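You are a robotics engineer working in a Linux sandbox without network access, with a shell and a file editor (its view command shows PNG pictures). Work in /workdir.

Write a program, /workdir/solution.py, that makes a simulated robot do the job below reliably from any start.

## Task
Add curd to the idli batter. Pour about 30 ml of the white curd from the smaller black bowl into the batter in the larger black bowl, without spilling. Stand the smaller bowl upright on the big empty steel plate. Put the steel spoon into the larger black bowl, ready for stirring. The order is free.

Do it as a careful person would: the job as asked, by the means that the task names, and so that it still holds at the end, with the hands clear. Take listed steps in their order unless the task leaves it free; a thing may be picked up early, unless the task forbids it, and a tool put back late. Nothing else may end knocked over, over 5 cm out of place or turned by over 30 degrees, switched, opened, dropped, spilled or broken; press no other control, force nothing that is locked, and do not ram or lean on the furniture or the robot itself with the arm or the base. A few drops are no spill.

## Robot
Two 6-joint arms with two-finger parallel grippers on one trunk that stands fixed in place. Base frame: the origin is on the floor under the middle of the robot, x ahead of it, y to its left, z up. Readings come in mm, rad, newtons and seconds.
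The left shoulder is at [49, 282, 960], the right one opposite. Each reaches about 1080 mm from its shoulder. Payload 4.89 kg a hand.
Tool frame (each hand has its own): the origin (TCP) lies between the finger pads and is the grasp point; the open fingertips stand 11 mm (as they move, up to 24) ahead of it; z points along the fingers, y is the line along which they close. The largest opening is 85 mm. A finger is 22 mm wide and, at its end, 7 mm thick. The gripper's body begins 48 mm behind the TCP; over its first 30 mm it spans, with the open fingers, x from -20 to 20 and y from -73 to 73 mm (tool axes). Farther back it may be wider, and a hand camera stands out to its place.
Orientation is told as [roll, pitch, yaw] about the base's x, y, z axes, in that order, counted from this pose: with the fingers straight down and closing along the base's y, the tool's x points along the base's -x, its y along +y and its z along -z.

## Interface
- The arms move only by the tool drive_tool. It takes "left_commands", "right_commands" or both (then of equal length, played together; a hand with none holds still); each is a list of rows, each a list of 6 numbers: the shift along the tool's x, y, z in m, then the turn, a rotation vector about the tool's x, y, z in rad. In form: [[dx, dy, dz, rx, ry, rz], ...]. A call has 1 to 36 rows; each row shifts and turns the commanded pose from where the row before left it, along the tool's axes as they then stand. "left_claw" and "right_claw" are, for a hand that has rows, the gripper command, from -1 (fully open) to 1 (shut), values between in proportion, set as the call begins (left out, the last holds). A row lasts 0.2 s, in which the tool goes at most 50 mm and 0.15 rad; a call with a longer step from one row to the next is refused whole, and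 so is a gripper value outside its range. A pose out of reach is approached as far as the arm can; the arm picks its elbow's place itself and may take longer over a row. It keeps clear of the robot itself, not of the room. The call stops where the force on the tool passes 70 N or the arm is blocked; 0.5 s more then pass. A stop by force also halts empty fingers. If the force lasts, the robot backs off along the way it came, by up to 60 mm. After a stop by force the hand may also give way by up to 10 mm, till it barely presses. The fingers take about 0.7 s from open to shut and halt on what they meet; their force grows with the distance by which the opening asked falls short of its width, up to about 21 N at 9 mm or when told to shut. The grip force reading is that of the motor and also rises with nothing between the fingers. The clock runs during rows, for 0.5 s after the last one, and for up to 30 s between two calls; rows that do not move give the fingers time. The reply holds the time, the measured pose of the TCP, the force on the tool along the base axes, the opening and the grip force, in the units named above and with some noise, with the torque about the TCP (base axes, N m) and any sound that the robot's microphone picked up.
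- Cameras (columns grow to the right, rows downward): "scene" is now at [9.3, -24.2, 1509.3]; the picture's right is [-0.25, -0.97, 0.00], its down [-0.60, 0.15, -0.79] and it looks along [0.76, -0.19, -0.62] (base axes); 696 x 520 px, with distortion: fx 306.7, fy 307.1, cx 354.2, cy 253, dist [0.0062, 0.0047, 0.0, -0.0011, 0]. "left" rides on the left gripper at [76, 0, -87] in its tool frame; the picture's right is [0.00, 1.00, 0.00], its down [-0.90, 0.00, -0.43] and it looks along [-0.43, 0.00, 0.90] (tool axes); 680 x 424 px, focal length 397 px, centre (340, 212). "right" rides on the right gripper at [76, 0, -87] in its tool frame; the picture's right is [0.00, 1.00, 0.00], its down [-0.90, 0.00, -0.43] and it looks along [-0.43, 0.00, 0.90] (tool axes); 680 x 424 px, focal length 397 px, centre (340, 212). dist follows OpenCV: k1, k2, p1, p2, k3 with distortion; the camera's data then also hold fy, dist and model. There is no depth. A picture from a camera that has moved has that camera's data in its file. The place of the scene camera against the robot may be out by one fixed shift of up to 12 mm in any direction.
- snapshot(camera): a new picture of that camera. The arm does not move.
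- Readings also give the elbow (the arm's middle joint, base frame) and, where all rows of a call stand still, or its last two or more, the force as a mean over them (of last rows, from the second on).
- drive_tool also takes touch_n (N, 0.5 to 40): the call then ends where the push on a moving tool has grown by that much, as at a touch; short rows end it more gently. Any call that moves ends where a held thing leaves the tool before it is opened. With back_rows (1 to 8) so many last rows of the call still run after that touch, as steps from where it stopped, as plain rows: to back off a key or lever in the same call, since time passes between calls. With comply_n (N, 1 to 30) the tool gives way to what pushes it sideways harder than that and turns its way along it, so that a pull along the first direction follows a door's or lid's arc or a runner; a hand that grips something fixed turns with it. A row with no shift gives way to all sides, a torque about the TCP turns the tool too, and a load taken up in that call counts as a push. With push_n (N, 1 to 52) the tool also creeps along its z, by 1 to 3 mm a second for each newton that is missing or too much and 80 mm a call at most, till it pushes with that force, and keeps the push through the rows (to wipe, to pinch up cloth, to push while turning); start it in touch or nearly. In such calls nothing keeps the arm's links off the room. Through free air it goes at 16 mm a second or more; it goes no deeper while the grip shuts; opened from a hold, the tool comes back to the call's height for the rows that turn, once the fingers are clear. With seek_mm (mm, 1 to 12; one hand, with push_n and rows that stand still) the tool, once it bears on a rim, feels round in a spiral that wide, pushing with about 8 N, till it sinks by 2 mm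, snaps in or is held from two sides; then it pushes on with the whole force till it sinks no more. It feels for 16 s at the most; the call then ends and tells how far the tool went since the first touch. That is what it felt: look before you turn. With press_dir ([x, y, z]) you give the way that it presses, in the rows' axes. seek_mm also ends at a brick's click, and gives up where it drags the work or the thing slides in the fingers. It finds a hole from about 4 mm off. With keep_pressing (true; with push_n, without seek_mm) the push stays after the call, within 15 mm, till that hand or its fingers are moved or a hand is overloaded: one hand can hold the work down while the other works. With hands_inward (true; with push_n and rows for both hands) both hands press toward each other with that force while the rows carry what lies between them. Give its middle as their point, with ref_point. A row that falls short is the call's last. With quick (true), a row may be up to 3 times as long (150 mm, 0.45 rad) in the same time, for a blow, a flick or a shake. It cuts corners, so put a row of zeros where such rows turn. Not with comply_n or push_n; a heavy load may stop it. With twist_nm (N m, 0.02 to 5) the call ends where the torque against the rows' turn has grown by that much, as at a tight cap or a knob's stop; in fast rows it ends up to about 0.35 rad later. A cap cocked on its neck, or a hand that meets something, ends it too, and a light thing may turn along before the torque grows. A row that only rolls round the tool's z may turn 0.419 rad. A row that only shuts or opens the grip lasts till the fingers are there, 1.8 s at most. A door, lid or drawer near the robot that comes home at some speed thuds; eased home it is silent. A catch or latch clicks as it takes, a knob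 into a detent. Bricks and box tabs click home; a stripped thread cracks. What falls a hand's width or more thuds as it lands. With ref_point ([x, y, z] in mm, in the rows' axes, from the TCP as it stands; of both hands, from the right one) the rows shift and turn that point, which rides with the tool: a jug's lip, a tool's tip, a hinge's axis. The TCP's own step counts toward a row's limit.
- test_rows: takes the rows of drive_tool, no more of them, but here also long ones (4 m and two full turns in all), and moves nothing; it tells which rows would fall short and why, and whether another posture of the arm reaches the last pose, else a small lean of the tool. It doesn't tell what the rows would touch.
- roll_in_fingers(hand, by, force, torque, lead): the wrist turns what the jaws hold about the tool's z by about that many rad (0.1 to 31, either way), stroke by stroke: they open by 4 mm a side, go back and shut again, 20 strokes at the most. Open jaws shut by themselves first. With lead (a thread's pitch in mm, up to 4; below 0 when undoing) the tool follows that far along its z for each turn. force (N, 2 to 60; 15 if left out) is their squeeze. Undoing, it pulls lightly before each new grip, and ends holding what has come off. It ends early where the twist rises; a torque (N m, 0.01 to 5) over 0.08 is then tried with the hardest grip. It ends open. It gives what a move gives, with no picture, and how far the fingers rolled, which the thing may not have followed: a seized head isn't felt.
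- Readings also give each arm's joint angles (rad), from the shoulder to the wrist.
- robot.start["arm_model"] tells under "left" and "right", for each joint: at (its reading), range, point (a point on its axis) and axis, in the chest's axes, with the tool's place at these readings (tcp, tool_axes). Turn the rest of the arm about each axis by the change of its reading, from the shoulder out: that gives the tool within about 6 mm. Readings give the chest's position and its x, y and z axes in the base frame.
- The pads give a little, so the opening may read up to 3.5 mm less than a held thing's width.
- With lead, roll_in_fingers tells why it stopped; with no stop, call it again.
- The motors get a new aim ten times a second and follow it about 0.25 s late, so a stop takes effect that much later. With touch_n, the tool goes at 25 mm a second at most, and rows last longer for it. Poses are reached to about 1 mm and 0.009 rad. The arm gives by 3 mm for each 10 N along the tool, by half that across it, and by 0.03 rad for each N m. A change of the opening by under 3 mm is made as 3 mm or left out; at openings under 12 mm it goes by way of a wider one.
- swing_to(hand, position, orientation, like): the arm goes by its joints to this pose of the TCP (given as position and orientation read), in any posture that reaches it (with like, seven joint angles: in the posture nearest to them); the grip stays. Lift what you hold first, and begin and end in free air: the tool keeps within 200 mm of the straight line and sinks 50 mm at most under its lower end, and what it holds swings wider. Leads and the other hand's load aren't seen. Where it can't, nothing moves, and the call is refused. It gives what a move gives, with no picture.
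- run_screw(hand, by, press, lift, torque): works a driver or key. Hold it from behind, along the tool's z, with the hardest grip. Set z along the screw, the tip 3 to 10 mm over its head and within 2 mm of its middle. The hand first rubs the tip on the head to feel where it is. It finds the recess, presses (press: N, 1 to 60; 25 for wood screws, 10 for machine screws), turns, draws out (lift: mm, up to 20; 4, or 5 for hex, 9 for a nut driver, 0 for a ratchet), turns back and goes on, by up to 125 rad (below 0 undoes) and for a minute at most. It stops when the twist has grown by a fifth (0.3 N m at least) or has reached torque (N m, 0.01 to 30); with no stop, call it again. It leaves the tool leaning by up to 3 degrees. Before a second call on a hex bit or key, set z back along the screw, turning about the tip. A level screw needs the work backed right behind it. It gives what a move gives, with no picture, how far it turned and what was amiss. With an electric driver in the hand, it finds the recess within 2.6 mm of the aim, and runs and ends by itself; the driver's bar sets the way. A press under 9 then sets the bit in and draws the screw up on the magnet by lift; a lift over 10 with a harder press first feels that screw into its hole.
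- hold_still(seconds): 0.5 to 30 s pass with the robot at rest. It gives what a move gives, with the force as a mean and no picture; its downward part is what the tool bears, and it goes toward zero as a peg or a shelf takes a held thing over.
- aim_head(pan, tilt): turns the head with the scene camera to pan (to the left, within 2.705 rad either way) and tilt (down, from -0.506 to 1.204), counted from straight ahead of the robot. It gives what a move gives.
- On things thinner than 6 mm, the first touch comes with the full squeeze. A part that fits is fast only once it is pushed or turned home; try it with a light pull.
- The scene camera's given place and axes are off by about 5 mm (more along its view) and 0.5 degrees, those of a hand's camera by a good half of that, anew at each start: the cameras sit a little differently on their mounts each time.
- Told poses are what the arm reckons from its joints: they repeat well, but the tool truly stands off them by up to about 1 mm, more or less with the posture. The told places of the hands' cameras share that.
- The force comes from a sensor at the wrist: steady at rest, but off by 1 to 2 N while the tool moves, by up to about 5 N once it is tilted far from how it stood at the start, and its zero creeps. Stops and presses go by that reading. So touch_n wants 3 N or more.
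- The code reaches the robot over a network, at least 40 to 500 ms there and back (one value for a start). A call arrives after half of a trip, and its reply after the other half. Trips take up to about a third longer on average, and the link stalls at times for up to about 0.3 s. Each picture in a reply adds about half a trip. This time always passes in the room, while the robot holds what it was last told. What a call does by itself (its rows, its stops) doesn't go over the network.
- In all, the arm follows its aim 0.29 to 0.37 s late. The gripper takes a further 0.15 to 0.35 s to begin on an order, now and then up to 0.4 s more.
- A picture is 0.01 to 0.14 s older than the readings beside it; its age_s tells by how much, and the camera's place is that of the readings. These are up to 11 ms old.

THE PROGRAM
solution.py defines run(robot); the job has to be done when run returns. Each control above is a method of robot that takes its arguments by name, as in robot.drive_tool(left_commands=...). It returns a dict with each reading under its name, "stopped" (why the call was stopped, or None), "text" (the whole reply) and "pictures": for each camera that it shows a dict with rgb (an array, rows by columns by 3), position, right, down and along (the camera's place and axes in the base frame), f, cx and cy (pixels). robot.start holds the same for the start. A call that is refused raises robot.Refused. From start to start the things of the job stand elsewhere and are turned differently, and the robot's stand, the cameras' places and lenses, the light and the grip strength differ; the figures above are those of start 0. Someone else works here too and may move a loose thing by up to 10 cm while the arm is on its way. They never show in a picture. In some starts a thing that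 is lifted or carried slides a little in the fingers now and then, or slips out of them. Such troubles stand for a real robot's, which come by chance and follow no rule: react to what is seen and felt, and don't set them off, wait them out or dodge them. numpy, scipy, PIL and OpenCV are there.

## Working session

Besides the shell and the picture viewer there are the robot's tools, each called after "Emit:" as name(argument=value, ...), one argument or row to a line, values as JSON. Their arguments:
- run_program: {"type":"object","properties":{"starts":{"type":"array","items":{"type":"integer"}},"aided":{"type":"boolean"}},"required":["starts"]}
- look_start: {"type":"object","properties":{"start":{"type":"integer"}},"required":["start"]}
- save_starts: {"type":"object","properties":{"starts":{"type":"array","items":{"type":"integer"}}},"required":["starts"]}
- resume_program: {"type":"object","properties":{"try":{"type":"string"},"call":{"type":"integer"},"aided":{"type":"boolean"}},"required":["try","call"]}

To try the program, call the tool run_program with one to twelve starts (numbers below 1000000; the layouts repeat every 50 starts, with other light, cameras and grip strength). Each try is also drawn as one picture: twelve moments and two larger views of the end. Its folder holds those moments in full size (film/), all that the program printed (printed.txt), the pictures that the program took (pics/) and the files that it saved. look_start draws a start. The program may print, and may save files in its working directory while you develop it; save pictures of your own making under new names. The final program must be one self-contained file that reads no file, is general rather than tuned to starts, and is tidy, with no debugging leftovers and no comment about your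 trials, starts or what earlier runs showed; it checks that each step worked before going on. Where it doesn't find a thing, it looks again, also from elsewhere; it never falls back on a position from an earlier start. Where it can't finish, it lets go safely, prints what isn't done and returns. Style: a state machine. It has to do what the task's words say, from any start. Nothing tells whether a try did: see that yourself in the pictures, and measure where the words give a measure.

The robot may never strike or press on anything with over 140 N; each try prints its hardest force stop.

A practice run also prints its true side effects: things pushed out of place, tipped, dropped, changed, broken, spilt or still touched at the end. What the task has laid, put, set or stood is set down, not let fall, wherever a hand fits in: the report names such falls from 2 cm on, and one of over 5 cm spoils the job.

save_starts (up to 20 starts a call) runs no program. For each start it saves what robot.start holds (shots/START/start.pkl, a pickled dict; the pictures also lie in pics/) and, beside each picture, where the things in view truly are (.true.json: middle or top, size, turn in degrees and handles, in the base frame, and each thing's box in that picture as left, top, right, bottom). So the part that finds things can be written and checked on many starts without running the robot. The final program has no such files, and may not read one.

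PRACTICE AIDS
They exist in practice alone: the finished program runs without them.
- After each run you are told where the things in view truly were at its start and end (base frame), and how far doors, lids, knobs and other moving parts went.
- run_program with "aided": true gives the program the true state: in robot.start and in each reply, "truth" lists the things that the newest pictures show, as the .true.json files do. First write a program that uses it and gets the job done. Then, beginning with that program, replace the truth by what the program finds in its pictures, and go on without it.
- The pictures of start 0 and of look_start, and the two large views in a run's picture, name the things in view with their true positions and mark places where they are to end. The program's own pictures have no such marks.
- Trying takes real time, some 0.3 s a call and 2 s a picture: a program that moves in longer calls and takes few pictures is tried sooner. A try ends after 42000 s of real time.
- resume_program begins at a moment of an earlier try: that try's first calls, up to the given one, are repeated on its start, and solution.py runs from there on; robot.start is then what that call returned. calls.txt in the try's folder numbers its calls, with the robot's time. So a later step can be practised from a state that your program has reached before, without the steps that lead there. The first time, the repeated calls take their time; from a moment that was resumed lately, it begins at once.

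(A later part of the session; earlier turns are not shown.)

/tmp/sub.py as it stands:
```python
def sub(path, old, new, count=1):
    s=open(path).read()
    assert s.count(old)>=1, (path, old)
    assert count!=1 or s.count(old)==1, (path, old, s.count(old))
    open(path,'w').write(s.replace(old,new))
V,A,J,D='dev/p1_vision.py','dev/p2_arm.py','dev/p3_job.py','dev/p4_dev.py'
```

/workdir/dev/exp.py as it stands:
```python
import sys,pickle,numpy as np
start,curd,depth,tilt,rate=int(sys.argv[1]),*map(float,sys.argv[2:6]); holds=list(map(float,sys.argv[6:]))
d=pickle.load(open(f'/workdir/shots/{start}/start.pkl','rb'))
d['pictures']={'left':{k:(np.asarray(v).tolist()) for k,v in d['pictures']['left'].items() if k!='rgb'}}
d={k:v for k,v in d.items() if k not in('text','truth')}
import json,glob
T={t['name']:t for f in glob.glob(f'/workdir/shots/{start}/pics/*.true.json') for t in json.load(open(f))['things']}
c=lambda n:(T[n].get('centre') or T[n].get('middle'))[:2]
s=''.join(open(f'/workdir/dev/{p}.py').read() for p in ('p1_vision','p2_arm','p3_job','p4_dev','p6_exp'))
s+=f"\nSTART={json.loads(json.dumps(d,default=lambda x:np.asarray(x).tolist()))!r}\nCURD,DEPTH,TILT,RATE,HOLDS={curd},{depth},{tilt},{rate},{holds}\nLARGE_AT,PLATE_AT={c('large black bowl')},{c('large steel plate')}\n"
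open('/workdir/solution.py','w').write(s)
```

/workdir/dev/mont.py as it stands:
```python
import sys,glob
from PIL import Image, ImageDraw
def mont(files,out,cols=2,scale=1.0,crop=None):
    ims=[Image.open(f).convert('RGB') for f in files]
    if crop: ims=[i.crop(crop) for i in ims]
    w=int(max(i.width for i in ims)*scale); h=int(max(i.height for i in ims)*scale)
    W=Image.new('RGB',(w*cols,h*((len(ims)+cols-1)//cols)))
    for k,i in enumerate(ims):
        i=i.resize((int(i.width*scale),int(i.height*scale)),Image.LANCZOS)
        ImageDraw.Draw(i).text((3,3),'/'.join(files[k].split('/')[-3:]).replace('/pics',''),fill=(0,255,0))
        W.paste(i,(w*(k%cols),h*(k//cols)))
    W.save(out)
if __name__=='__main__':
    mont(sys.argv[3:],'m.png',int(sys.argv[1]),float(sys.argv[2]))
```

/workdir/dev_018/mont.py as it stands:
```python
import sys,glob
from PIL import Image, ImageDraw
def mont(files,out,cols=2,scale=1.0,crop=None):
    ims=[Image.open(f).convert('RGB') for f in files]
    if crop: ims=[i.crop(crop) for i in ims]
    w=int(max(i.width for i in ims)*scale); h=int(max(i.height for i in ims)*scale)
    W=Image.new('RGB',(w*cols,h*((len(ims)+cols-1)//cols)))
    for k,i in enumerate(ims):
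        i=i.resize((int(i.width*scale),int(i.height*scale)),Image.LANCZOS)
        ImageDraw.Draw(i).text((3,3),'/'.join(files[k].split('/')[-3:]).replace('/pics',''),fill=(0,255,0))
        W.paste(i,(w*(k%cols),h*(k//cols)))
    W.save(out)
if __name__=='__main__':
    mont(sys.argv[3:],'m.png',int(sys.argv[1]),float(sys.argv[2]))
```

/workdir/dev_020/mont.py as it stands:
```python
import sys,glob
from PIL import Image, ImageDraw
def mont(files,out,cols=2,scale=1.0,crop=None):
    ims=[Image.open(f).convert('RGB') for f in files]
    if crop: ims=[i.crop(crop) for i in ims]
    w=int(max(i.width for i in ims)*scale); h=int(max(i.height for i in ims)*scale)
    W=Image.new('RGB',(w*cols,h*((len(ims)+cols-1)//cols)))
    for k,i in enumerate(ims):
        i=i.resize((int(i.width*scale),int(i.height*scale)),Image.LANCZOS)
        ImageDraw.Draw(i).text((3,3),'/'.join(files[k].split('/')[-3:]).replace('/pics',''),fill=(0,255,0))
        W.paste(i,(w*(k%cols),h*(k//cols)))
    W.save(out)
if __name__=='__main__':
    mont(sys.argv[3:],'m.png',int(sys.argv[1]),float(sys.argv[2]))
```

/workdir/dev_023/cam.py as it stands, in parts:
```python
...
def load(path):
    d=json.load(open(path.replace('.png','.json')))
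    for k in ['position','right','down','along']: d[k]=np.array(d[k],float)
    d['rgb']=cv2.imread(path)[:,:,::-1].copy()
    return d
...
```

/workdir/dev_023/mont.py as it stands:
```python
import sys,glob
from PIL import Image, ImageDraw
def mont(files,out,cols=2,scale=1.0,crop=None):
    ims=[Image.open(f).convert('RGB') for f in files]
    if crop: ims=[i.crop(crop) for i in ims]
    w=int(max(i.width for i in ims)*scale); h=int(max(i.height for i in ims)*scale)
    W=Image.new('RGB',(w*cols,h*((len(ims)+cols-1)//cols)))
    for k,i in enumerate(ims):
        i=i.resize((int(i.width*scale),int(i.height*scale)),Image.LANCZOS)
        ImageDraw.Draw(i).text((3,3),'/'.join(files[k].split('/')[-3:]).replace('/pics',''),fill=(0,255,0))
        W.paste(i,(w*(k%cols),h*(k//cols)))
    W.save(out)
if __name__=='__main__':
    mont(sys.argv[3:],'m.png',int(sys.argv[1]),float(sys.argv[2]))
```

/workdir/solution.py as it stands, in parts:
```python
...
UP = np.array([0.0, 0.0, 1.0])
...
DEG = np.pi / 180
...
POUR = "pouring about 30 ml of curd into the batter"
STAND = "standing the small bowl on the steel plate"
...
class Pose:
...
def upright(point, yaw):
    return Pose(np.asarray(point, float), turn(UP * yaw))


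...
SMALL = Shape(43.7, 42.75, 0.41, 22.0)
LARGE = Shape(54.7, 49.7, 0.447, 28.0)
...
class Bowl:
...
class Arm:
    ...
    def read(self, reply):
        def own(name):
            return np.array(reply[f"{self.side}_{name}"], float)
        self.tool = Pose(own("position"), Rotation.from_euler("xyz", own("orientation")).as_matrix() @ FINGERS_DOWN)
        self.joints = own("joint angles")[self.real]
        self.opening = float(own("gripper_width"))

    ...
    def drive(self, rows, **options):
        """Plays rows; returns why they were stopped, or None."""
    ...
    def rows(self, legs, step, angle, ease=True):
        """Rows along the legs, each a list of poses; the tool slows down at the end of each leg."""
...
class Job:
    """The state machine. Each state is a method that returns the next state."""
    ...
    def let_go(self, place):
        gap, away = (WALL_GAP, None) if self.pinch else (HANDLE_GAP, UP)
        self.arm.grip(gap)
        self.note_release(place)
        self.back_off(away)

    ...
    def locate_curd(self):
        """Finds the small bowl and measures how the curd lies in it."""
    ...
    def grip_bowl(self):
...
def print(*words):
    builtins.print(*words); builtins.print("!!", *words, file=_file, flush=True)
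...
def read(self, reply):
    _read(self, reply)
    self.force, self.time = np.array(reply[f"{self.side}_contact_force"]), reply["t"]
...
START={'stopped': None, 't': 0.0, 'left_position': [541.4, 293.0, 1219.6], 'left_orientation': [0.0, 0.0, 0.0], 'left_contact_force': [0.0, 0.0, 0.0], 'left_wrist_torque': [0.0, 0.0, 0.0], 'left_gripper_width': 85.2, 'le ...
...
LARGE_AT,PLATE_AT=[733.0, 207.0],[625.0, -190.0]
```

```bash
cd /workdir && python3 dev/mont.py 4 0.58 $(ls runs/028_start26/pics/*_left.png | tail -n +2) runs/025_start26/pics/043_left.png runs/025_start26/pics/110_left.png; cat runs/028_start26/calls.txt | tail -24 | awk '{printf "%s %s; ", $2,substr($4,1,5)}'
```

```text
51.6 snaps; 51.9 snaps; 60.0 drive; 60.1 snaps; 62.9 hold_; 63.0 snaps; 65.7 hold_; 65.9 snaps; 68.6 hold_; 68.8 snaps; 71.5 hold_; 71.6 snaps; 75.4 hold_; 75.5 snaps; 79.4 drive; 82.1 hold_; 82.2 snaps; 88.1 drive; 91.4 drive; 93.4 drive; 94.8 drive; 96.7 drive; 99.2 drive; 99.4 snaps; 
```

View /workdir/m.png

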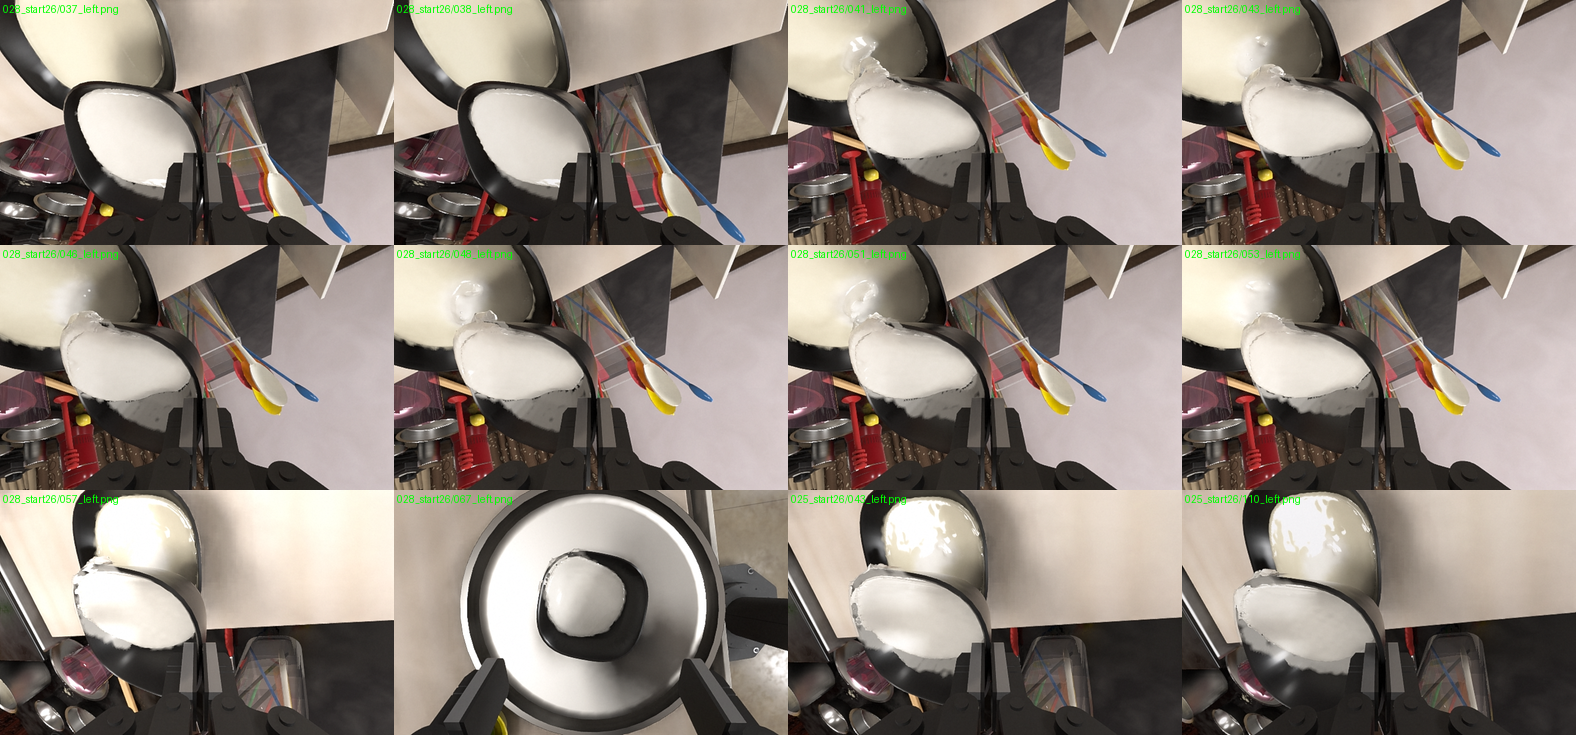

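```bash
cd /workdir && python3 dev/exp.py 26 93.3 22 52 0 2 2
```

```text
(no output)
```

Emit:
resume_program(
  try="runs/025_start26",
  call=82,
)

```text
start 26: the program ran to its end; ended at 202 s after 18 calls; force stops 0; side effects: none; picture: runs/029_start26/film.png
truly, at the start (base frame, mm): small black bowl middle [885.0, 233.0, 890.0], turned -86.0 degrees; large black bowl middle [733.0, 207.0, 894.0], turned 167.0 degrees; large steel plate middle [625.0, -190.0, 880.0], turned -90.0 degrees; steel spoon middle [607.0, 59.0, 872.0], turned 55.0 degrees; long spoon middle [643.0, 364.0, 880.0], turned -142.0 degrees; drink stirrer middle [648.0, 369.0, 884.0], turned 179.0 degrees; long spoon middle [643.0, 418.0, 880.0], turned 152.0 degrees; long spoon middle [648.0, 394.0, 870.0], turned -163.0 degrees; long spoon middle [642.0, 448.0, 880.0], turned 164.0 degrees; long spoon middle [691.0, 369.0, 875.0], turned -21.0 degrees; drink stirrer middle [702.0, 418.0, 898.0], turned 11.0 degrees; long spoon middle [692.0, 398.0, 874.0], turned -29.0 degrees; long spoon middle [652.0, 433.0, 861.0], turned -161.0 degrees; long spoon middle [697.0, 457.0, 880.0], turned 28.0 degrees; cutlery caddy middle [670.0, 428.0, 834.0], turned -90.0 degrees; small spoon middle [647.0, 480.0, 823.0], turned -179.0 degrees
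truly, at the end (base frame, mm): small black bowl middle [627.0, -194.0, 894.0], turned -107.0 degrees; large black bowl middle [733.0, 207.0, 894.0], turned 167.0 degrees; large steel plate middle [625.0, -190.0, 880.0], turned -90.0 degrees; steel spoon middle [607.0, 59.0, 872.0], turned 55.0 degrees; green chilli middle [755.0, -86.0, 891.0], turned 83.0 degrees; green chilli middle [752.0, -88.0, 876.0], turned 93.0 degrees; yellow dish middle [762.0, -88.0, 881.0], turned -90.0 degrees; green chilli middle [776.0, -85.0, 890.0], turned -85.0 degrees; red bowl middle [725.0, 17.0, 888.0], turned -90.0 degrees; oil bowl middle [917.0, -130.0, 900.0], turned 82.0 degrees; dal pouch middle [626.0, -435.0, 860.0], turned -94.0 degrees; mustard bowl middle [923.0, -254.0, 900.0], turned 38.0 degrees; clay bowl middle [912.0, 29.0, 897.0], turned -90.0 degrees; dal pouch middle [745.0, -537.0, 860.0], turned -87.0 degrees
1 36.183856046990314
depth 30.08886271139185 tilt 30.94092336317069 lip [732.50493125 206.58485379 957.45390839]
SLID 30.09 23.29 None
depth 23.285902046664656
RESULT 52.0 [2.0, 2.0] left 54.2 30 poured 33.6
```

```bash
cd /workdir && ls runs | tail -5 && tail -c 160 solution.py && ls -la /tmp/final_026.py /tmp/sub.py && python3 dev/mont.py 4 0.58 runs/025_start26/pics/100_left.png $(ls runs/029_start26/pics/*_left.png | tail -n +2)
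```

```text
025_start31
025_start32
027_start26
028_start26
029_start26
, [-0.0007, 1.0, 0.0016], [-0.0008, 0.0016, -1.0]]}}}
CURD,DEPTH,TILT,RATE,HOLDS=93.3,22.0,52.0,0.0,[2.0, 2.0]
LARGE_AT,PLATE_AT=[733.0, 207.0],[625.0, -190.0]
-rw-r--r-- 1 agent agent 67486 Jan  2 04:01 /tmp/final_026.py
-rw-r--r-- 1 agent agent   284 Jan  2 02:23 /tmp/sub.py
```

View /workdir/m.png

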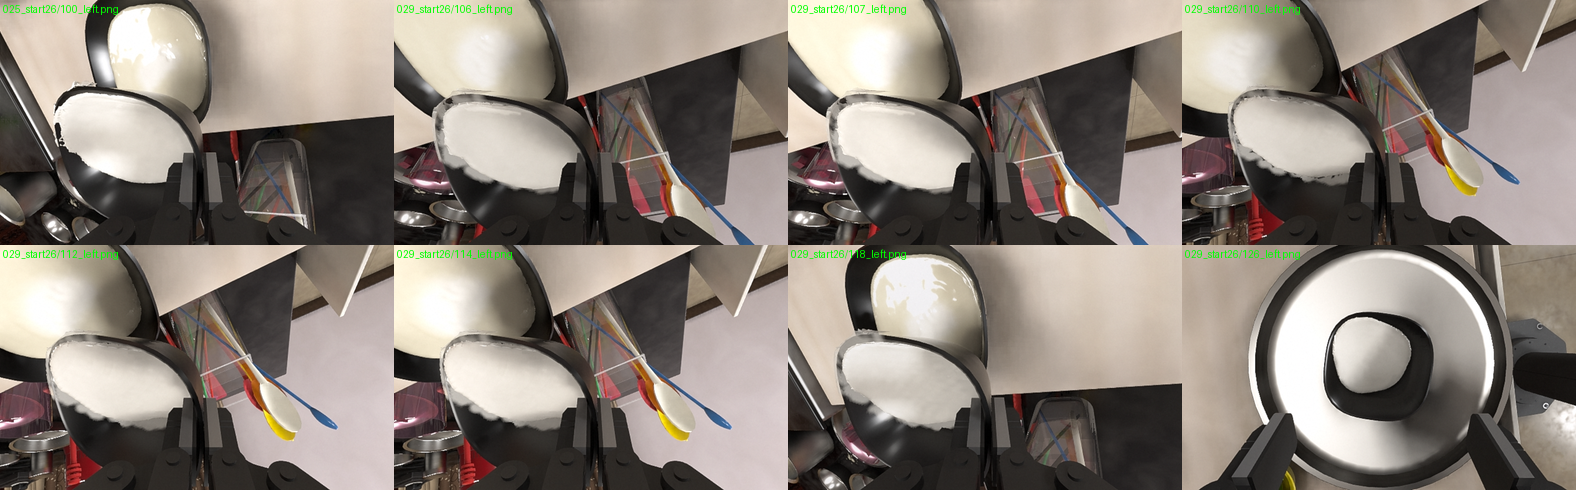

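```bash
cd /workdir && cat dev/x_weigh.py | tail -40; grep -l -i "weigh\|force" runs/0*/printed.txt | head; for f in runs/012_start10/printed.txt runs/011_start10/printed.txt runs/010_start10/printed.txt; do echo == $f; tail -25 $f | cut -c1-170; done
```

```text
        t=next((t for t in r['truth'] if t['name']==name),None)
        return t and (t['centre'],t['yaw'],t['tilt'])
    def force(sec=1.0):
        r=robot.hold_still(seconds=sec); A.read(r); return r['left_mean force'][2]
    def weigh(G,n=5):
        # starts and ends open at G
        f=[force()]
        for k in range(n):
            A.grip(0); A.move([G.shifted(UP*5)]); f.append(force()); A.move([G]); A.grip(12); f.append(force())
        f=np.array(f); d=(f[:-2:2]+f[2::2])/2-f[1::2]
        print(f'[{A.time:.0f}] WEIGHT {d.mean()/9.81*1000:.1f} g', np.round(d/9.81*1000).tolist(), flush=True)
    global log
    quiet=lambda *a: None
    loud=log; log=quiet
    J.park(); J.find_batter(); J.find_curd()
    print('curd level',round(J.small.level,2),'batter',round(J.first_level,2))
    J.watch_bowl=lambda: E.look()
    J.grip_bowl()
    G=J.small.pose@J.held.inverse(); held=J.held
    A.move([G]); A.grip(12); weigh(G)
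    seq={0:(46,52,58),1:(50,56,62),2:(54,60,66)}[int(round(J.small.pose.p[0]))%3]
    for tilt in seq:
        A.grip(0); A.move([G.shifted(UP*10)],step=5)
        corner = pouring_corner(*J.pinch)
        cost, J.way = J.best_way(J.held, corner, bearing((A.tool @ J.held).R @ heading(corner)))
        J.carry(tilted_bowl(J.large.pose.p, corner, J.way, 0.0).shifted(UP * GAUGE_LIFT))
        print('over',truth(),np.round((A.tool@held)(UP*22)))
        A.move([J.pouring_tool(0.0)], step=15)
        J.tilt_to(30*DEG,0.06); J.tilt_to(tilt*DEG,0.015)
        A.wait(3)
        print(f'[{A.time:.0f}] tilt',tilt,truth(),np.round((A.tool@held)(UP*22)))
        J.tilt_to(0.0,0.08); A.wait(2)
        J.carry(J.small.pose.shifted(UP*15)); A.feel(G.shifted(-UP*1),1.5,3.5)
        A.grip(12); A.move([G]); weigh(G)
        A.grip(26); back=G.shifted(-G.R[:,2]*BACK_OFF); A.move([back],step=12)
        view=E.look_at(J.small.pose.p+UP*30,215,-1.4)
        view=E.look_at(J.large.pose.p+UP*30,215,1.2); b=fit_standing_bowl(view,J.large)
        print('batter',round(b.level,2),round(LARGE.millilitres(J.first_level,b.level),1),'ml',b.level_found)
        if tilt!=seq[-1]:
            A.travel(back,E.board+CLEAR_HAND,opening=26); A.move([G],step=10)
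runs/002_start0/printed.txt
runs/005_start10/printed.txt
runs/006_start10/printed.txt
runs/008_start10/printed.txt
runs/010_start10/printed.txt
runs/011_start10/printed.txt
runs/013_start2/printed.txt
runs/013_start3/printed.txt
runs/013_start4/printed.txt
runs/015_start1/printed.txt
== runs/012_start10/printed.txt
== runs/011_start10/printed.txt
3 66.6 Lz [ 0.2  0.3  0.1  0.1  0.1  0.   0.1  0.2 -0.1  0.   0.  -0.1] Rz [-0.3 -0.3 -0.2  0.  -0.2 -0.2 -0.4 -0.4 -0.4 -0.2 -0.3 -0.5] Tx [-0.01 -0.01 -0.06 -0.01 -0.05
10 175.1 Lz [ 0.   0.2  0.   0.1  0.  -0.2 -0.2 -0.2 -0.4 -0.4] Rz [-0.4 -0.3 -0.3 -0.1 -0.1 -0.3 -0.3 -0.3 -0.4 -0.3] Tx [-0.04 -0.01  0.   -0.04 -0.03 -0.04 -0.03 -0.02
30 360.0 Lz [-0.3 -0.2 -0.3  0.1 -0.1 -0.1] Rz [-0.4 -0.7 -0.7 -0.6 -0.8 -0.8] Tx [-0.03 -0.05 -0.09 -0.07 -0.07 -0.04] Ty [-0.11 -0.11 -0.14 -0.09 -0.13 -0.13]
t: 360.0
left_position: [476.8, 294.5, 1234.9]
left_orientation: [0.0, 0.0, 0.0]
left_contact_force: [-1.0, 0.3, -0.1]
left_mean force: [-0.85, 0.49, -0.06]
left_wrist_torque: [-0.04, -0.13, -0.01]
left_gripper_width: 85.1
left_grasp_force: 0.0
left_joint angles: [-0.021, -0.155, 0.0, 1.475, 1.319, 1.571, -0.021]
left_elbow: [-4.9, 412.3, 1379.9]
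right_position: [454.8, -133.8, 1236.0]
right_orientation: [0.0, 0.0, 0.0]
right_contact_force: [1.1, -0.9, -0.8]
right_mean force: [0.79, -1.09, -0.88]
right_wrist_torque: [0.13, 0.16, -0.01]
right_gripper_width: 85.1
right_grasp_force: 0.1
right_joint angles: [0.349, -0.028, 0.0, 1.36, 1.332, 1.571, 0.349]
right_elbow: [46.0, -417.0, 1385.0]
chest position: [-0.1, 0.1, 960.0]
chest axes: [[1.0, 0.0, 0.0], [0.0, 1.0, 0.0], [0.0, 0.0, 1.0]]
head pan, tilt: [-0.127, 0.716]
== runs/010_start10/printed.txt
eased [-0.26 -0.34  0.7 ] [-0.6  1.9  0.8]
shut [ 0.04 -0.24  1.7 ] [-0.8  1.2  3.8] 0.0
grip_spoon: the fingers did not get the spoon's handle
[534] recover
[536] next_task
[536] find_spoon
learn large black bowl [695.17 160.13 867.88] -> [695.15 159.85 867.97] [-1.26 -2.33  0.56] [ 3.14 -8.05  0.71] yaw 0.33 level 35.09 120 115 0.98
TOP VIEW ml 13.49
spoon 0.52
[546] grip_spoon
spoon plans [(np.float64(inf), 1), (np.float64(3.696044368852625), -1)]
spoon 0.58
spoon at [570.   276.4  867.97] -6.0
stopped: stopped in row 10 (left hand): the force on the tool changed by as much as was asked; the commanded pose now lies on the row's line, as far along as the tool got
touch True [ 0.58 -0.09 -0.17] [-0.2  1.   0.9]
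eased [ 0.68 -0.19  1.03] [-0.3  0.9  0.2]
shut [ 0.58 -0.29  1.93] [-0.8  1.4  2.8] 0.0
grip_spoon: the fingers did not get the spoon's handle
[565] recover
[565] recover
[567] next_task
[567] finish
Not done: pouring about 30 ml of curd into the batter.
Not done: standing the small bowl on the steel plate.
Not done: putting the spoon into the large bowl.
```

```bash
cd /workdir && grep -h "WEIGHT\|^batter\|^curd level\|\] tilt" runs/01[2-7]_*/printed.txt runs/01[2-7]_*/log.txt 2>/dev/null | cut -c1-110 | head -60; grep -l WEIGHT runs/*/printed.txt
```

```text
curd level 25.78 batter 33.17
curd level 25.54 batter 33.15
[85] WEIGHT 201.6 g [217.0, 213.0, 172.0, 190.0, 217.0]
curd level 27.84 batter 33.2
[92] WEIGHT 191.4 g [227.0, 188.0, 168.0, 191.0, 183.0]
[115] tilt 50 ([672.0, 227.0, 963.0], -128.0, 49) [672. 228. 963.]
[183] WEIGHT 186.4 g [171.0, 190.0, 212.0, 167.0, 193.0]
batter 32.77 -3.1 ml 118
[234] tilt 56 ([674.0, 223.0, 965.0], -131.0, 54) [674. 225. 965.]
[303] WEIGHT 131.8 g [96.0, 126.0, 181.0, 144.0, 111.0]
batter 33.94 5.4 ml 120
[356] tilt 62 ([674.0, 222.0, 964.0], -136.0, 61) [674. 223. 965.]
[424] WEIGHT 155.4 g [161.0, 146.0, 170.0, 163.0, 137.0]
batter 34.67 10.9 ml 116
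curd level 29.94 batter 33.26
[86] WEIGHT 193.2 g [179.0, 198.0, 192.0, 198.0, 199.0]
[108] tilt 50 ([723.0, 291.0, 964.0], -128.0, 49) [724. 291. 964.]
[171] WEIGHT 181.2 g [187.0, 164.0, 191.0, 189.0, 176.0]
batter 35.86 19.5 ml 120
[221] tilt 56 ([725.0, 288.0, 967.0], -131.0, 55) [726. 289. 966.]
[283] WEIGHT 157.4 g [159.0, 154.0, 160.0, 151.0, 164.0]
batter 37.5 32.4 ml 119
[336] tilt 62 ([726.0, 286.0, 968.0], -137.0, 62) [726. 286. 967.]
[398] WEIGHT 152.3 g [164.0, 150.0, 172.0, 134.0, 142.0]
batter 33.26 0.0 ml 0
curd level 29.78 batter 33.26
curd level 25.5 batter 33.09
runs/013_start2/printed.txt
runs/013_start3/printed.txt
runs/013_start4/printed.txt
```

```bash
cd /workdir && cat > dev/p7_weigh.py <<'E'

class Wrap:
    def __init__(s, robot): s.r = robot; s.start = START; s.Refused = robot.Refused
    def __getattr__(s, k): return getattr(s.r, k)
def weigh(job, n):
    A, robot = job.arm, job.robot
    G = A.tool; up = (G.R.T @ UP * 0.005).tolist(); Z = [0.0] * 6
    def call(rows, **k):
        r = robot.drive_tool(left_commands=rows, **k); A.read(r); return r.get("left_mean force", [0, 0, np.nan])[2]
    f = [call([Z] * 9, left_claw=1 - 11 / 42.5)]
    f = [call([Z] * 3)]
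    for k in range(n):
        call([Z] * 5 + [up + [0, 0, 0]], left_claw=1.0)
        f.append(call([Z] * 4))
        A.drive(A.rows([[G]], 20, 0.1, ease=False))
        call([Z] * 3, left_claw=1 - 11 / 42.5)
        f.append(call([Z] * 4))
    f = np.array(f); d = ((f[:-2:2] + f[2::2]) / 2 - f[1::2]) / 9.81 * 1000
    good = d[abs(d - np.nanmedian(d)) < 55]
    print("WEIGHT", round(good.mean(), 1), "+-", round(1.15 * good.std() / len(good) ** 0.5, 1), "n", len(good), "halves", good[:len(good) // 2].mean().round(1), good[len(good) // 2:].mean().round(1))
def run(robot):
    job = Job(Wrap(robot)); job.arm.read(robot.start); job.eye.board = 868.0
    job.eye.error = Pose(np.array([0, 0, ERR]), np.eye(3))
    job.stirred = not FRESH; job.curd = 90.0; job.open_tasks = [STAND]
    job.small = Bowl(SMALL, upright([*SMALL_AT, 868.0], 0.0))
    job.large = Bowl(LARGE, upright([*LARGE_AT, 868.0], 0.0), 33.0)
    job.locate_curd()
    print("left", round(job.surface.millilitres, 1))
    job.grip_bowl()
    weigh(job, CYCLES)
    job.let_go(job.small.pose.p)
    job.locate_curd()
    print("left afterwards", round(job.surface.millilitres, 1))
E
cat > dev/expw.py <<'E'
import sys,pickle,numpy as np,json,glob
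start,fresh,err,cycles=int(sys.argv[1]),int(sys.argv[2]),float(sys.argv[3]),int(sys.argv[4])
d=pickle.load(open(f'/workdir/shots/{start}/start.pkl','rb'))
d['pictures']={'left':{k:(np.asarray(v).tolist()) for k,v in d['pictures']['left'].items() if k!='rgb'}}
d={k:v for k,v in d.items() if k not in('text','truth')}
T={t['name']:t for f in glob.glob(f'/workdir/shots/{start}/pics/*.true.json') for t in json.load(open(f))['things']}
c=lambda n:(T[n].get('centre') or T[n].get('middle'))[:2]
s=''.join(open(f'/workdir/dev/{p}.py').read() for p in ('p1_vision','p2_arm','p3_job','p4_dev','p7_weigh'))
s+=f"\nSTART={json.loads(json.dumps(d,default=lambda x:np.asarray(x).tolist()))!r}\nFRESH,ERR,CYCLES={fresh},{err},{cycles}\nLARGE_AT,SMALL_AT={c('large black bowl')},{c('small black bowl' if fresh else 'large steel plate')}\n"
open('/workdir/solution.py','w').write(s)
E
paste <(grep snapshot runs/025_start26/calls.txt | awk '{print $1}') <(ls runs/025_start26/pics/*_left.png | tail -n +2 | xargs -n1 basename | cut -c1-3) | awk '{printf "%s=%s ",$1,$2}'; python3 dev/expw.py 26 1 7 70
```

```text
3=004 5=006 7=009 9=011 11=014 13=016 15=019 18=022 21=026 23=028 25=031 28=034 33=043 40=052 42=055 45=058 48=062 50=064 52=067 59=076 61=078 63=081 65=083 67=086 69=088 72=092 75=095 77=097 79=100 82=103 87=110 89=112 96=120 98=123 100=125 102=127 104=130 107=133 115=142 117=145 119=147 121=149 124=153 127=156 129=158 131=161 133=163 136=166 142=173 147=178 
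```

Emit:
resume_program(
  try="runs/025_start26",
  call=13,
)

```text
start 26: the program ran to its end; ended at 620 s after 364 calls; force stops 0; side effects: none; picture: runs/030_start26/film.png
truly, at the start (base frame, mm): small black bowl middle [885.0, 233.0, 890.0], turned -86.0 degrees; large black bowl middle [733.0, 207.0, 894.0], turned 167.0 degrees; large steel plate middle [625.0, -190.0, 880.0], turned -90.0 degrees; steel spoon middle [607.0, 59.0, 872.0], turned 55.0 degrees; long spoon middle [643.0, 364.0, 880.0], turned -142.0 degrees; drink stirrer middle [648.0, 369.0, 884.0], turned 179.0 degrees; long spoon middle [643.0, 418.0, 880.0], turned 152.0 degrees; long spoon middle [648.0, 394.0, 870.0], turned -163.0 degrees; long spoon middle [642.0, 448.0, 880.0], turned 164.0 degrees; long spoon middle [691.0, 369.0, 875.0], turned -21.0 degrees; drink stirrer middle [702.0, 418.0, 898.0], turned 11.0 degrees; long spoon middle [692.0, 398.0, 874.0], turned -29.0 degrees; long spoon middle [652.0, 433.0, 861.0], turned -161.0 degrees; long spoon middle [697.0, 457.0, 880.0], turned 28.0 degrees; cutlery caddy middle [670.0, 428.0, 834.0], turned -90.0 degrees; small spoon middle [647.0, 480.0, 823.0], turned -179.0 degrees
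truly, at the end (base frame, mm): small black bowl middle [885.0, 234.0, 890.0], turned -88.0 degrees; large black bowl middle [733.0, 207.0, 894.0], turned 167.0 degrees; large steel plate middle [625.0, -190.0, 880.0], turned -90.0 degrees; steel spoon middle [607.0, 59.0, 872.0], turned 55.0 degrees; pink tumbler middle [935.0, 352.0, 819.0], turned -90.0 degrees; long spoon middle [691.0, 369.0, 875.0], turned -21.0 degrees; long spoon middle [692.0, 398.0, 874.0], turned -29.0 degrees; clay bowl middle [912.0, 29.0, 897.0], turned -90.0 degrees; drink stirrer middle [702.0, 418.0, 898.0], turned 11.0 degrees; ladle middle [850.0, 464.0, 802.0], turned -90.0 degrees; long spoon middle [643.0, 364.0, 880.0], turned -142.0 degrees; drink stirrer middle [648.0, 369.0, 884.0], turned 179.0 degrees; long spoon middle [648.0, 394.0, 870.0], turned -163.0 degrees; white plate middle [1165.0, 147.0, 944.0], turned -90.0 degrees; long spoon middle [643.0, 418.0, 880.0], turned 152.0 degrees; red bowl middle [725.0, 17.0, 888.0], turned -90.0 degrees
left 93.3
WEIGHT 189.7 +- 4.3 n 56 halves 184.8 194.5
left afterwards 93.3
```

```bash
cd /workdir && ls runs | tail -2 && sed -i 's/f.append(call(\[Z\] \* 4))/f.append(call([Z] * 14))/' dev/p7_weigh.py && grep -n "Z\] \* 14" dev/p7_weigh.py && python3 dev/expw.py 26 0 7 70
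```

```text
029_start26
030_start26
14:        f.append(call([Z] * 14))
17:        f.append(call([Z] * 14))
```

Emit:
resume_program(
  try="runs/025_start26",
  call=61,
)

```text
start 26: the program ran to its end; ended at 1003 s after 364 calls; force stops 0; side effects: none; picture: runs/031_start26/film.png
truly, at the start (base frame, mm): small black bowl middle [885.0, 233.0, 890.0], turned -86.0 degrees; large black bowl middle [733.0, 207.0, 894.0], turned 167.0 degrees; large steel plate middle [625.0, -190.0, 880.0], turned -90.0 degrees; steel spoon middle [607.0, 59.0, 872.0], turned 55.0 degrees; long spoon middle [643.0, 364.0, 880.0], turned -142.0 degrees; drink stirrer middle [648.0, 369.0, 884.0], turned 179.0 degrees; long spoon middle [643.0, 418.0, 880.0], turned 152.0 degrees; long spoon middle [648.0, 394.0, 870.0], turned -163.0 degrees; long spoon middle [642.0, 448.0, 880.0], turned 164.0 degrees; long spoon middle [691.0, 369.0, 875.0], turned -21.0 degrees; drink stirrer middle [702.0, 418.0, 898.0], turned 11.0 degrees; long spoon middle [692.0, 398.0, 874.0], turned -29.0 degrees; long spoon middle [652.0, 433.0, 861.0], turned -161.0 degrees; long spoon middle [697.0, 457.0, 880.0], turned 28.0 degrees; cutlery caddy middle [670.0, 428.0, 834.0], turned -90.0 degrees; small spoon middle [647.0, 480.0, 823.0], turned -179.0 degrees
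truly, at the end (base frame, mm): small black bowl middle [623.0, -186.0, 894.0], turned -86.0 degrees; large black bowl middle [733.0, 207.0, 894.0], turned 167.0 degrees; large steel plate middle [625.0, -190.0, 880.0], turned -90.0 degrees; steel spoon middle [607.0, 59.0, 872.0], turned 55.0 degrees; green chilli middle [755.0, -86.0, 891.0], turned 83.0 degrees; green chilli middle [752.0, -88.0, 876.0], turned 93.0 degrees; yellow dish middle [762.0, -88.0, 881.0], turned -90.0 degrees; green chilli middle [763.0, -76.0, 882.0], turned -5.0 degrees; green chilli middle [776.0, -85.0, 890.0], turned -85.0 degrees; red bowl middle [725.0, 17.0, 888.0], turned -90.0 degrees; oil bowl middle [917.0, -130.0, 900.0], turned 82.0 degrees; dal pouch middle [626.0, -435.0, 860.0], turned -94.0 degrees; mustard bowl middle [923.0, -254.0, 900.0], turned 38.0 degrees; clay bowl middle [912.0, 29.0, 897.0], turned -90.0 degrees; dal pouch middle [745.0, -537.0, 860.0], turned -87.0 degrees
left 63.9
WEIGHT 163.2 +- 4.5 n 57 halves 158.7 167.5
left afterwards 63.8
```

Emit:
resume_program(
  try="runs/025_start26",
  call=98,
)

```text
start 26: the program ran to its end; ended at 1080 s after 364 calls; force stops 0; side effects: none; picture: runs/032_start26/film.png
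truly, at the start (base frame, mm): small black bowl middle [885.0, 233.0, 890.0], turned -86.0 degrees; large black bowl middle [733.0, 207.0, 894.0], turned 167.0 degrees; large steel plate middle [625.0, -190.0, 880.0], turned -90.0 degrees; steel spoon middle [607.0, 59.0, 872.0], turned 55.0 degrees; long spoon middle [643.0, 364.0, 880.0], turned -142.0 degrees; drink stirrer middle [648.0, 369.0, 884.0], turned 179.0 degrees; long spoon middle [643.0, 418.0, 880.0], turned 152.0 degrees; long spoon middle [648.0, 394.0, 870.0], turned -163.0 degrees; long spoon middle [642.0, 448.0, 880.0], turned 164.0 degrees; long spoon middle [691.0, 369.0, 875.0], turned -21.0 degrees; drink stirrer middle [702.0, 418.0, 898.0], turned 11.0 degrees; long spoon middle [692.0, 398.0, 874.0], turned -29.0 degrees; long spoon middle [652.0, 433.0, 861.0], turned -161.0 degrees; long spoon middle [697.0, 457.0, 880.0], turned 28.0 degrees; cutlery caddy middle [670.0, 428.0, 834.0], turned -90.0 degrees; small spoon middle [647.0, 480.0, 823.0], turned -179.0 degrees
truly, at the end (base frame, mm): small black bowl middle [625.0, -186.0, 894.0], turned -106.0 degrees; large black bowl middle [733.0, 207.0, 894.0], turned 167.0 degrees; large steel plate middle [625.0, -190.0, 880.0], turned -90.0 degrees; steel spoon middle [607.0, 59.0, 872.0], turned 55.0 degrees; green chilli middle [755.0, -86.0, 891.0], turned 83.0 degrees; green chilli middle [752.0, -88.0, 876.0], turned 93.0 degrees; yellow dish middle [762.0, -88.0, 881.0], turned -90.0 degrees; green chilli middle [776.0, -85.0, 890.0], turned -85.0 degrees; red bowl middle [725.0, 17.0, 888.0], turned -90.0 degrees; oil bowl middle [917.0, -130.0, 900.0], turned 82.0 degrees; dal pouch middle [626.0, -435.0, 860.0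], turned -94.0 degrees; mustard bowl middle [923.0, -254.0, 900.0], turned 38.0 degrees; clay bowl middle [912.0, 29.0, 897.0], turned -90.0 degrees; dal pouch middle [745.0, -537.0, 860.0], turned -87.0 degrees
left 46.4
WEIGHT 148.2 +- 4.3 n 56 halves 145.9 150.6
left afterwards 46.6
```

```bash
cd /workdir && cat > dev/p8_top.py <<'E'

class Wrap:
    def __init__(s, robot): s.r = robot; s.start = START; s.Refused = robot.Refused
    def __getattr__(s, k): return getattr(s.r, k)
def run(robot):
    job = Job(Wrap(robot)); job.arm.read(robot.start); job.eye.board = 868.0
    job.eye.error = Pose(np.array([0, 0, ERR]), np.eye(3))
    job.stirred = True; job.curd = 93.3; job.thick = True
    job.plate = np.array([*SMALL_AT, 868.0])
    job.small = Bowl(SMALL, upright([*SMALL_AT, 868.0], 0.0))
    job.large = Bowl(LARGE, upright([*LARGE_AT, 868.0], 0.0), 33.0)
    job.locate_curd()
    print("RESULT before", round(job.surface.millilitres, 1), round(job.surface.slant / DEG))
    for tilt in TILTS:
        globals()["tilt_that_keeps"] = lambda *a, tilt=tilt: tilt * DEG
        job.open_tasks = [POUR, STAND]; job.visits.clear()
        job.park = lambda: job.find_batter
        job.finish = lambda: None
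        job.run()
        job.locate_curd()
        print("RESULT", tilt, "left", round(job.surface.millilitres, 1), round(job.surface.slant / DEG))
E
sed 's/p7_weigh/p8_top/; s/FRESH,ERR,CYCLES={fresh},{err},{cycles}/ERR,TILTS={err},{list(map(float,sys.argv[5:]))}/' dev/expw.py > dev/expt.py && python3 dev/expt.py 26 0 7 0 52 56 && tail -2 solution.py
```

```text
ERR,TILTS=7.0,[52.0, 56.0]
LARGE_AT,SMALL_AT=[733.0, 207.0],[625.0, -190.0]
```

Emit:
resume_program(
  try="runs/025_start26",
  call=61,
)

```text
start 26: the program ran to its end; ended at 367 s after 116 calls; force stops 0; side effects: none; picture: runs/033_start26/film.png
truly, at the start (base frame, mm): small black bowl middle [885.0, 233.0, 890.0], turned -86.0 degrees; large black bowl middle [733.0, 207.0, 894.0], turned 167.0 degrees; large steel plate middle [625.0, -190.0, 880.0], turned -90.0 degrees; steel spoon middle [607.0, 59.0, 872.0], turned 55.0 degrees; long spoon middle [643.0, 364.0, 880.0], turned -142.0 degrees; drink stirrer middle [648.0, 369.0, 884.0], turned 179.0 degrees; long spoon middle [643.0, 418.0, 880.0], turned 152.0 degrees; long spoon middle [648.0, 394.0, 870.0], turned -163.0 degrees; long spoon middle [642.0, 448.0, 880.0], turned 164.0 degrees; long spoon middle [691.0, 369.0, 875.0], turned -21.0 degrees; drink stirrer middle [702.0, 418.0, 898.0], turned 11.0 degrees; long spoon middle [692.0, 398.0, 874.0], turned -29.0 degrees; long spoon middle [652.0, 433.0, 861.0], turned -161.0 degrees; long spoon middle [697.0, 457.0, 880.0], turned 28.0 degrees; cutlery caddy middle [670.0, 428.0, 834.0], turned -90.0 degrees; small spoon middle [647.0, 480.0, 823.0], turned -179.0 degrees
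truly, at the end (base frame, mm): small black bowl middle [628.0, -190.0, 894.0], turned -106.0 degrees; large black bowl middle [733.0, 207.0, 894.0], turned 167.0 degrees; large steel plate middle [625.0, -190.0, 880.0], turned -90.0 degrees; steel spoon middle [607.0, 59.0, 872.0], turned 55.0 degrees; green chilli middle [755.0, -86.0, 891.0], turned 83.0 degrees; green chilli middle [752.0, -88.0, 876.0], turned 93.0 degrees; yellow dish middle [762.0, -88.0, 881.0], turned -90.0 degrees; green chilli middle [776.0, -85.0, 890.0], turned -85.0 degrees; red bowl middle [725.0, 17.0, 888.0], turned -90.0 degrees; oil bowl middle [917.0, -130.0, 900.0], turned 82.0 degrees; dal pouch middle [626.0, -435.0, 860.0], turned -94.0 degrees; mustard bowl middle [923.0, -254.0, 900.0], turned 38.0 degrees; clay bowl middle [912.0, 29.0, 897.0], turned -90.0 degrees; dal pouch middle [745.0, -537.0, 860.0], turned -87.0 degrees
RESULT before 63.9 28
TOP VIEW ml 0.0
curd 93.3 63.8 27.97
SLID 23.14 15.98 None
[176.7] POUR tilt 52.0 runny False 0 None
SLID 15.86 12.95 None
SLID 12.95 10.49 None
RESULT 52.0 left 57.4 23
TOP VIEW ml -0.04
curd 93.3 57.3 22.77
lift_bowl: the left hand did not get where it should (stopped in row 5 (left hand): the held thing left the tool; the commanded pose is now the measured one)
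TOP VIEW ml -0.32
curd 93.3 59.34 18.24
SLID 23.67 7.08 None
aim: the small bowl has slid toward the fingertips
TOP VIEW ml -0.2
curd 93.3 58.17 19.82
SLID 24.59 19.4 None
[337.9] POUR tilt 56.0 runny False 0 None
RESULT 56.0 left 53.7 25
```

```bash
cd /workdir && ls && ls dev && cat /tmp/sub.py && cat dev/final.py && wc -l dev/p*.py
```

```text
dev
dev_018
dev_020
dev_023
l.txt
log.txt
m.png
pics
runs
shots
solution.py
start0
summ.py
b2.py
b3.py
base.py
bundle.py
cam.py
draft1.py
exp.py
expt.py
expw.py
final.py
kin.py
mk.sh
mont.py
off.py
p1_vision.py
p2_arm.py
p3_job.py
p4_dev.py
p5_stage.py
p6_exp.py
p7_weigh.py
p8_top.py
prof.py
shape.py
t_26.py
t_audit.py
t_clear.py
t_diff.py
t_dip.py
t_h.py
t_held.py
t_held2.py
t_lay.py
t_left.py
t_list.py
t_mask.py
t_mc.py
t_rest.py
t_route.py
t_runny.py
t_slide.py
t_slide2.py
t_slope.py
t_spoon.py
t_spoon2.py
t_spoon3.py
t_test.py
t_test1.py
t_test2.py
t_test3.py
t_tops.py
t_track.py
t_unev.py
t_unev2.py
t_why.py
track.py
tv.py
tv2.py
x_calib.py
x_spoon.py
x_weigh.py
def sub(path, old, new, count=1):
    s=open(path).read()
    assert s.count(old)>=1, (path, old)
    assert count!=1 or s.count(old)==1, (path, old, s.count(old))
    open(path,'w').write(s.replace(old,new))
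V,A,J,D='dev/p1_vision.py','dev/p2_arm.py','dev/p3_job.py','dev/p4_dev.py'
import re,ast,collections
s=''.join(open(f'/workdir/dev/{p}.py').read() for p in ('p1_vision','p2_arm','p3_job'))
s=re.sub(r'def log\(\*words\):\n.*\n\n\n','',s)
s=re.sub(r'(?m)^ *log\(.*\)\n','',s)
assert 'log(' not in s.replace('np.log(','') and 'peek' not in s and 'truth' not in s
open('/workdir/solution.py','w').write(s)
t=ast.parse(s)
words=collections.Counter(re.findall(r'[A-Za-z_]\w*',re.sub(r'""".*?"""|#[^\n]*','',s,flags=re.S)))
for n in ast.walk(t):
    if isinstance(n,(ast.FunctionDef,ast.ClassDef)) and words[n.name]<2 and not n.name.startswith('__'): print('unused',n.name)
    if isinstance(n,ast.Name) and isinstance(n.ctx,ast.Store) and words[n.id]<2: print('unused',n.id)
    if isinstance(n,ast.FunctionDef):
        st={x.id for x in ast.walk(n) if isinstance(x,ast.Name) and isinstance(x.ctx,ast.Store)}|{a.arg for a in n.args.args}
        ld={x.id for x in ast.walk(n) if isinstance(x,ast.Name) and isinstance(x.ctx,ast.Load)}
        if st-ld-{'_','self'}: print(n.name,'never reads',st-ld-{'_','self'})
at=lambda c:{x.attr for x in ast.walk(t) if isinstance(x,ast.Attribute) and isinstance(x.ctx,c)}
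print('attributes never read',at(ast.Store)-at(ast.Load),'| lines',s.count('\n'),'| longest',max(map(len,s.split('\n'))))
  577 dev/p1_vision.py
  211 dev/p2_arm.py
  640 dev/p3_job.py
   54 dev/p4_dev.py
   18 dev/p5_stage.py
   31 dev/p6_exp.py
   33 dev/p7_weigh.py
   21 dev/p8_top.py
   21 dev/prof.py
 1606 total
```

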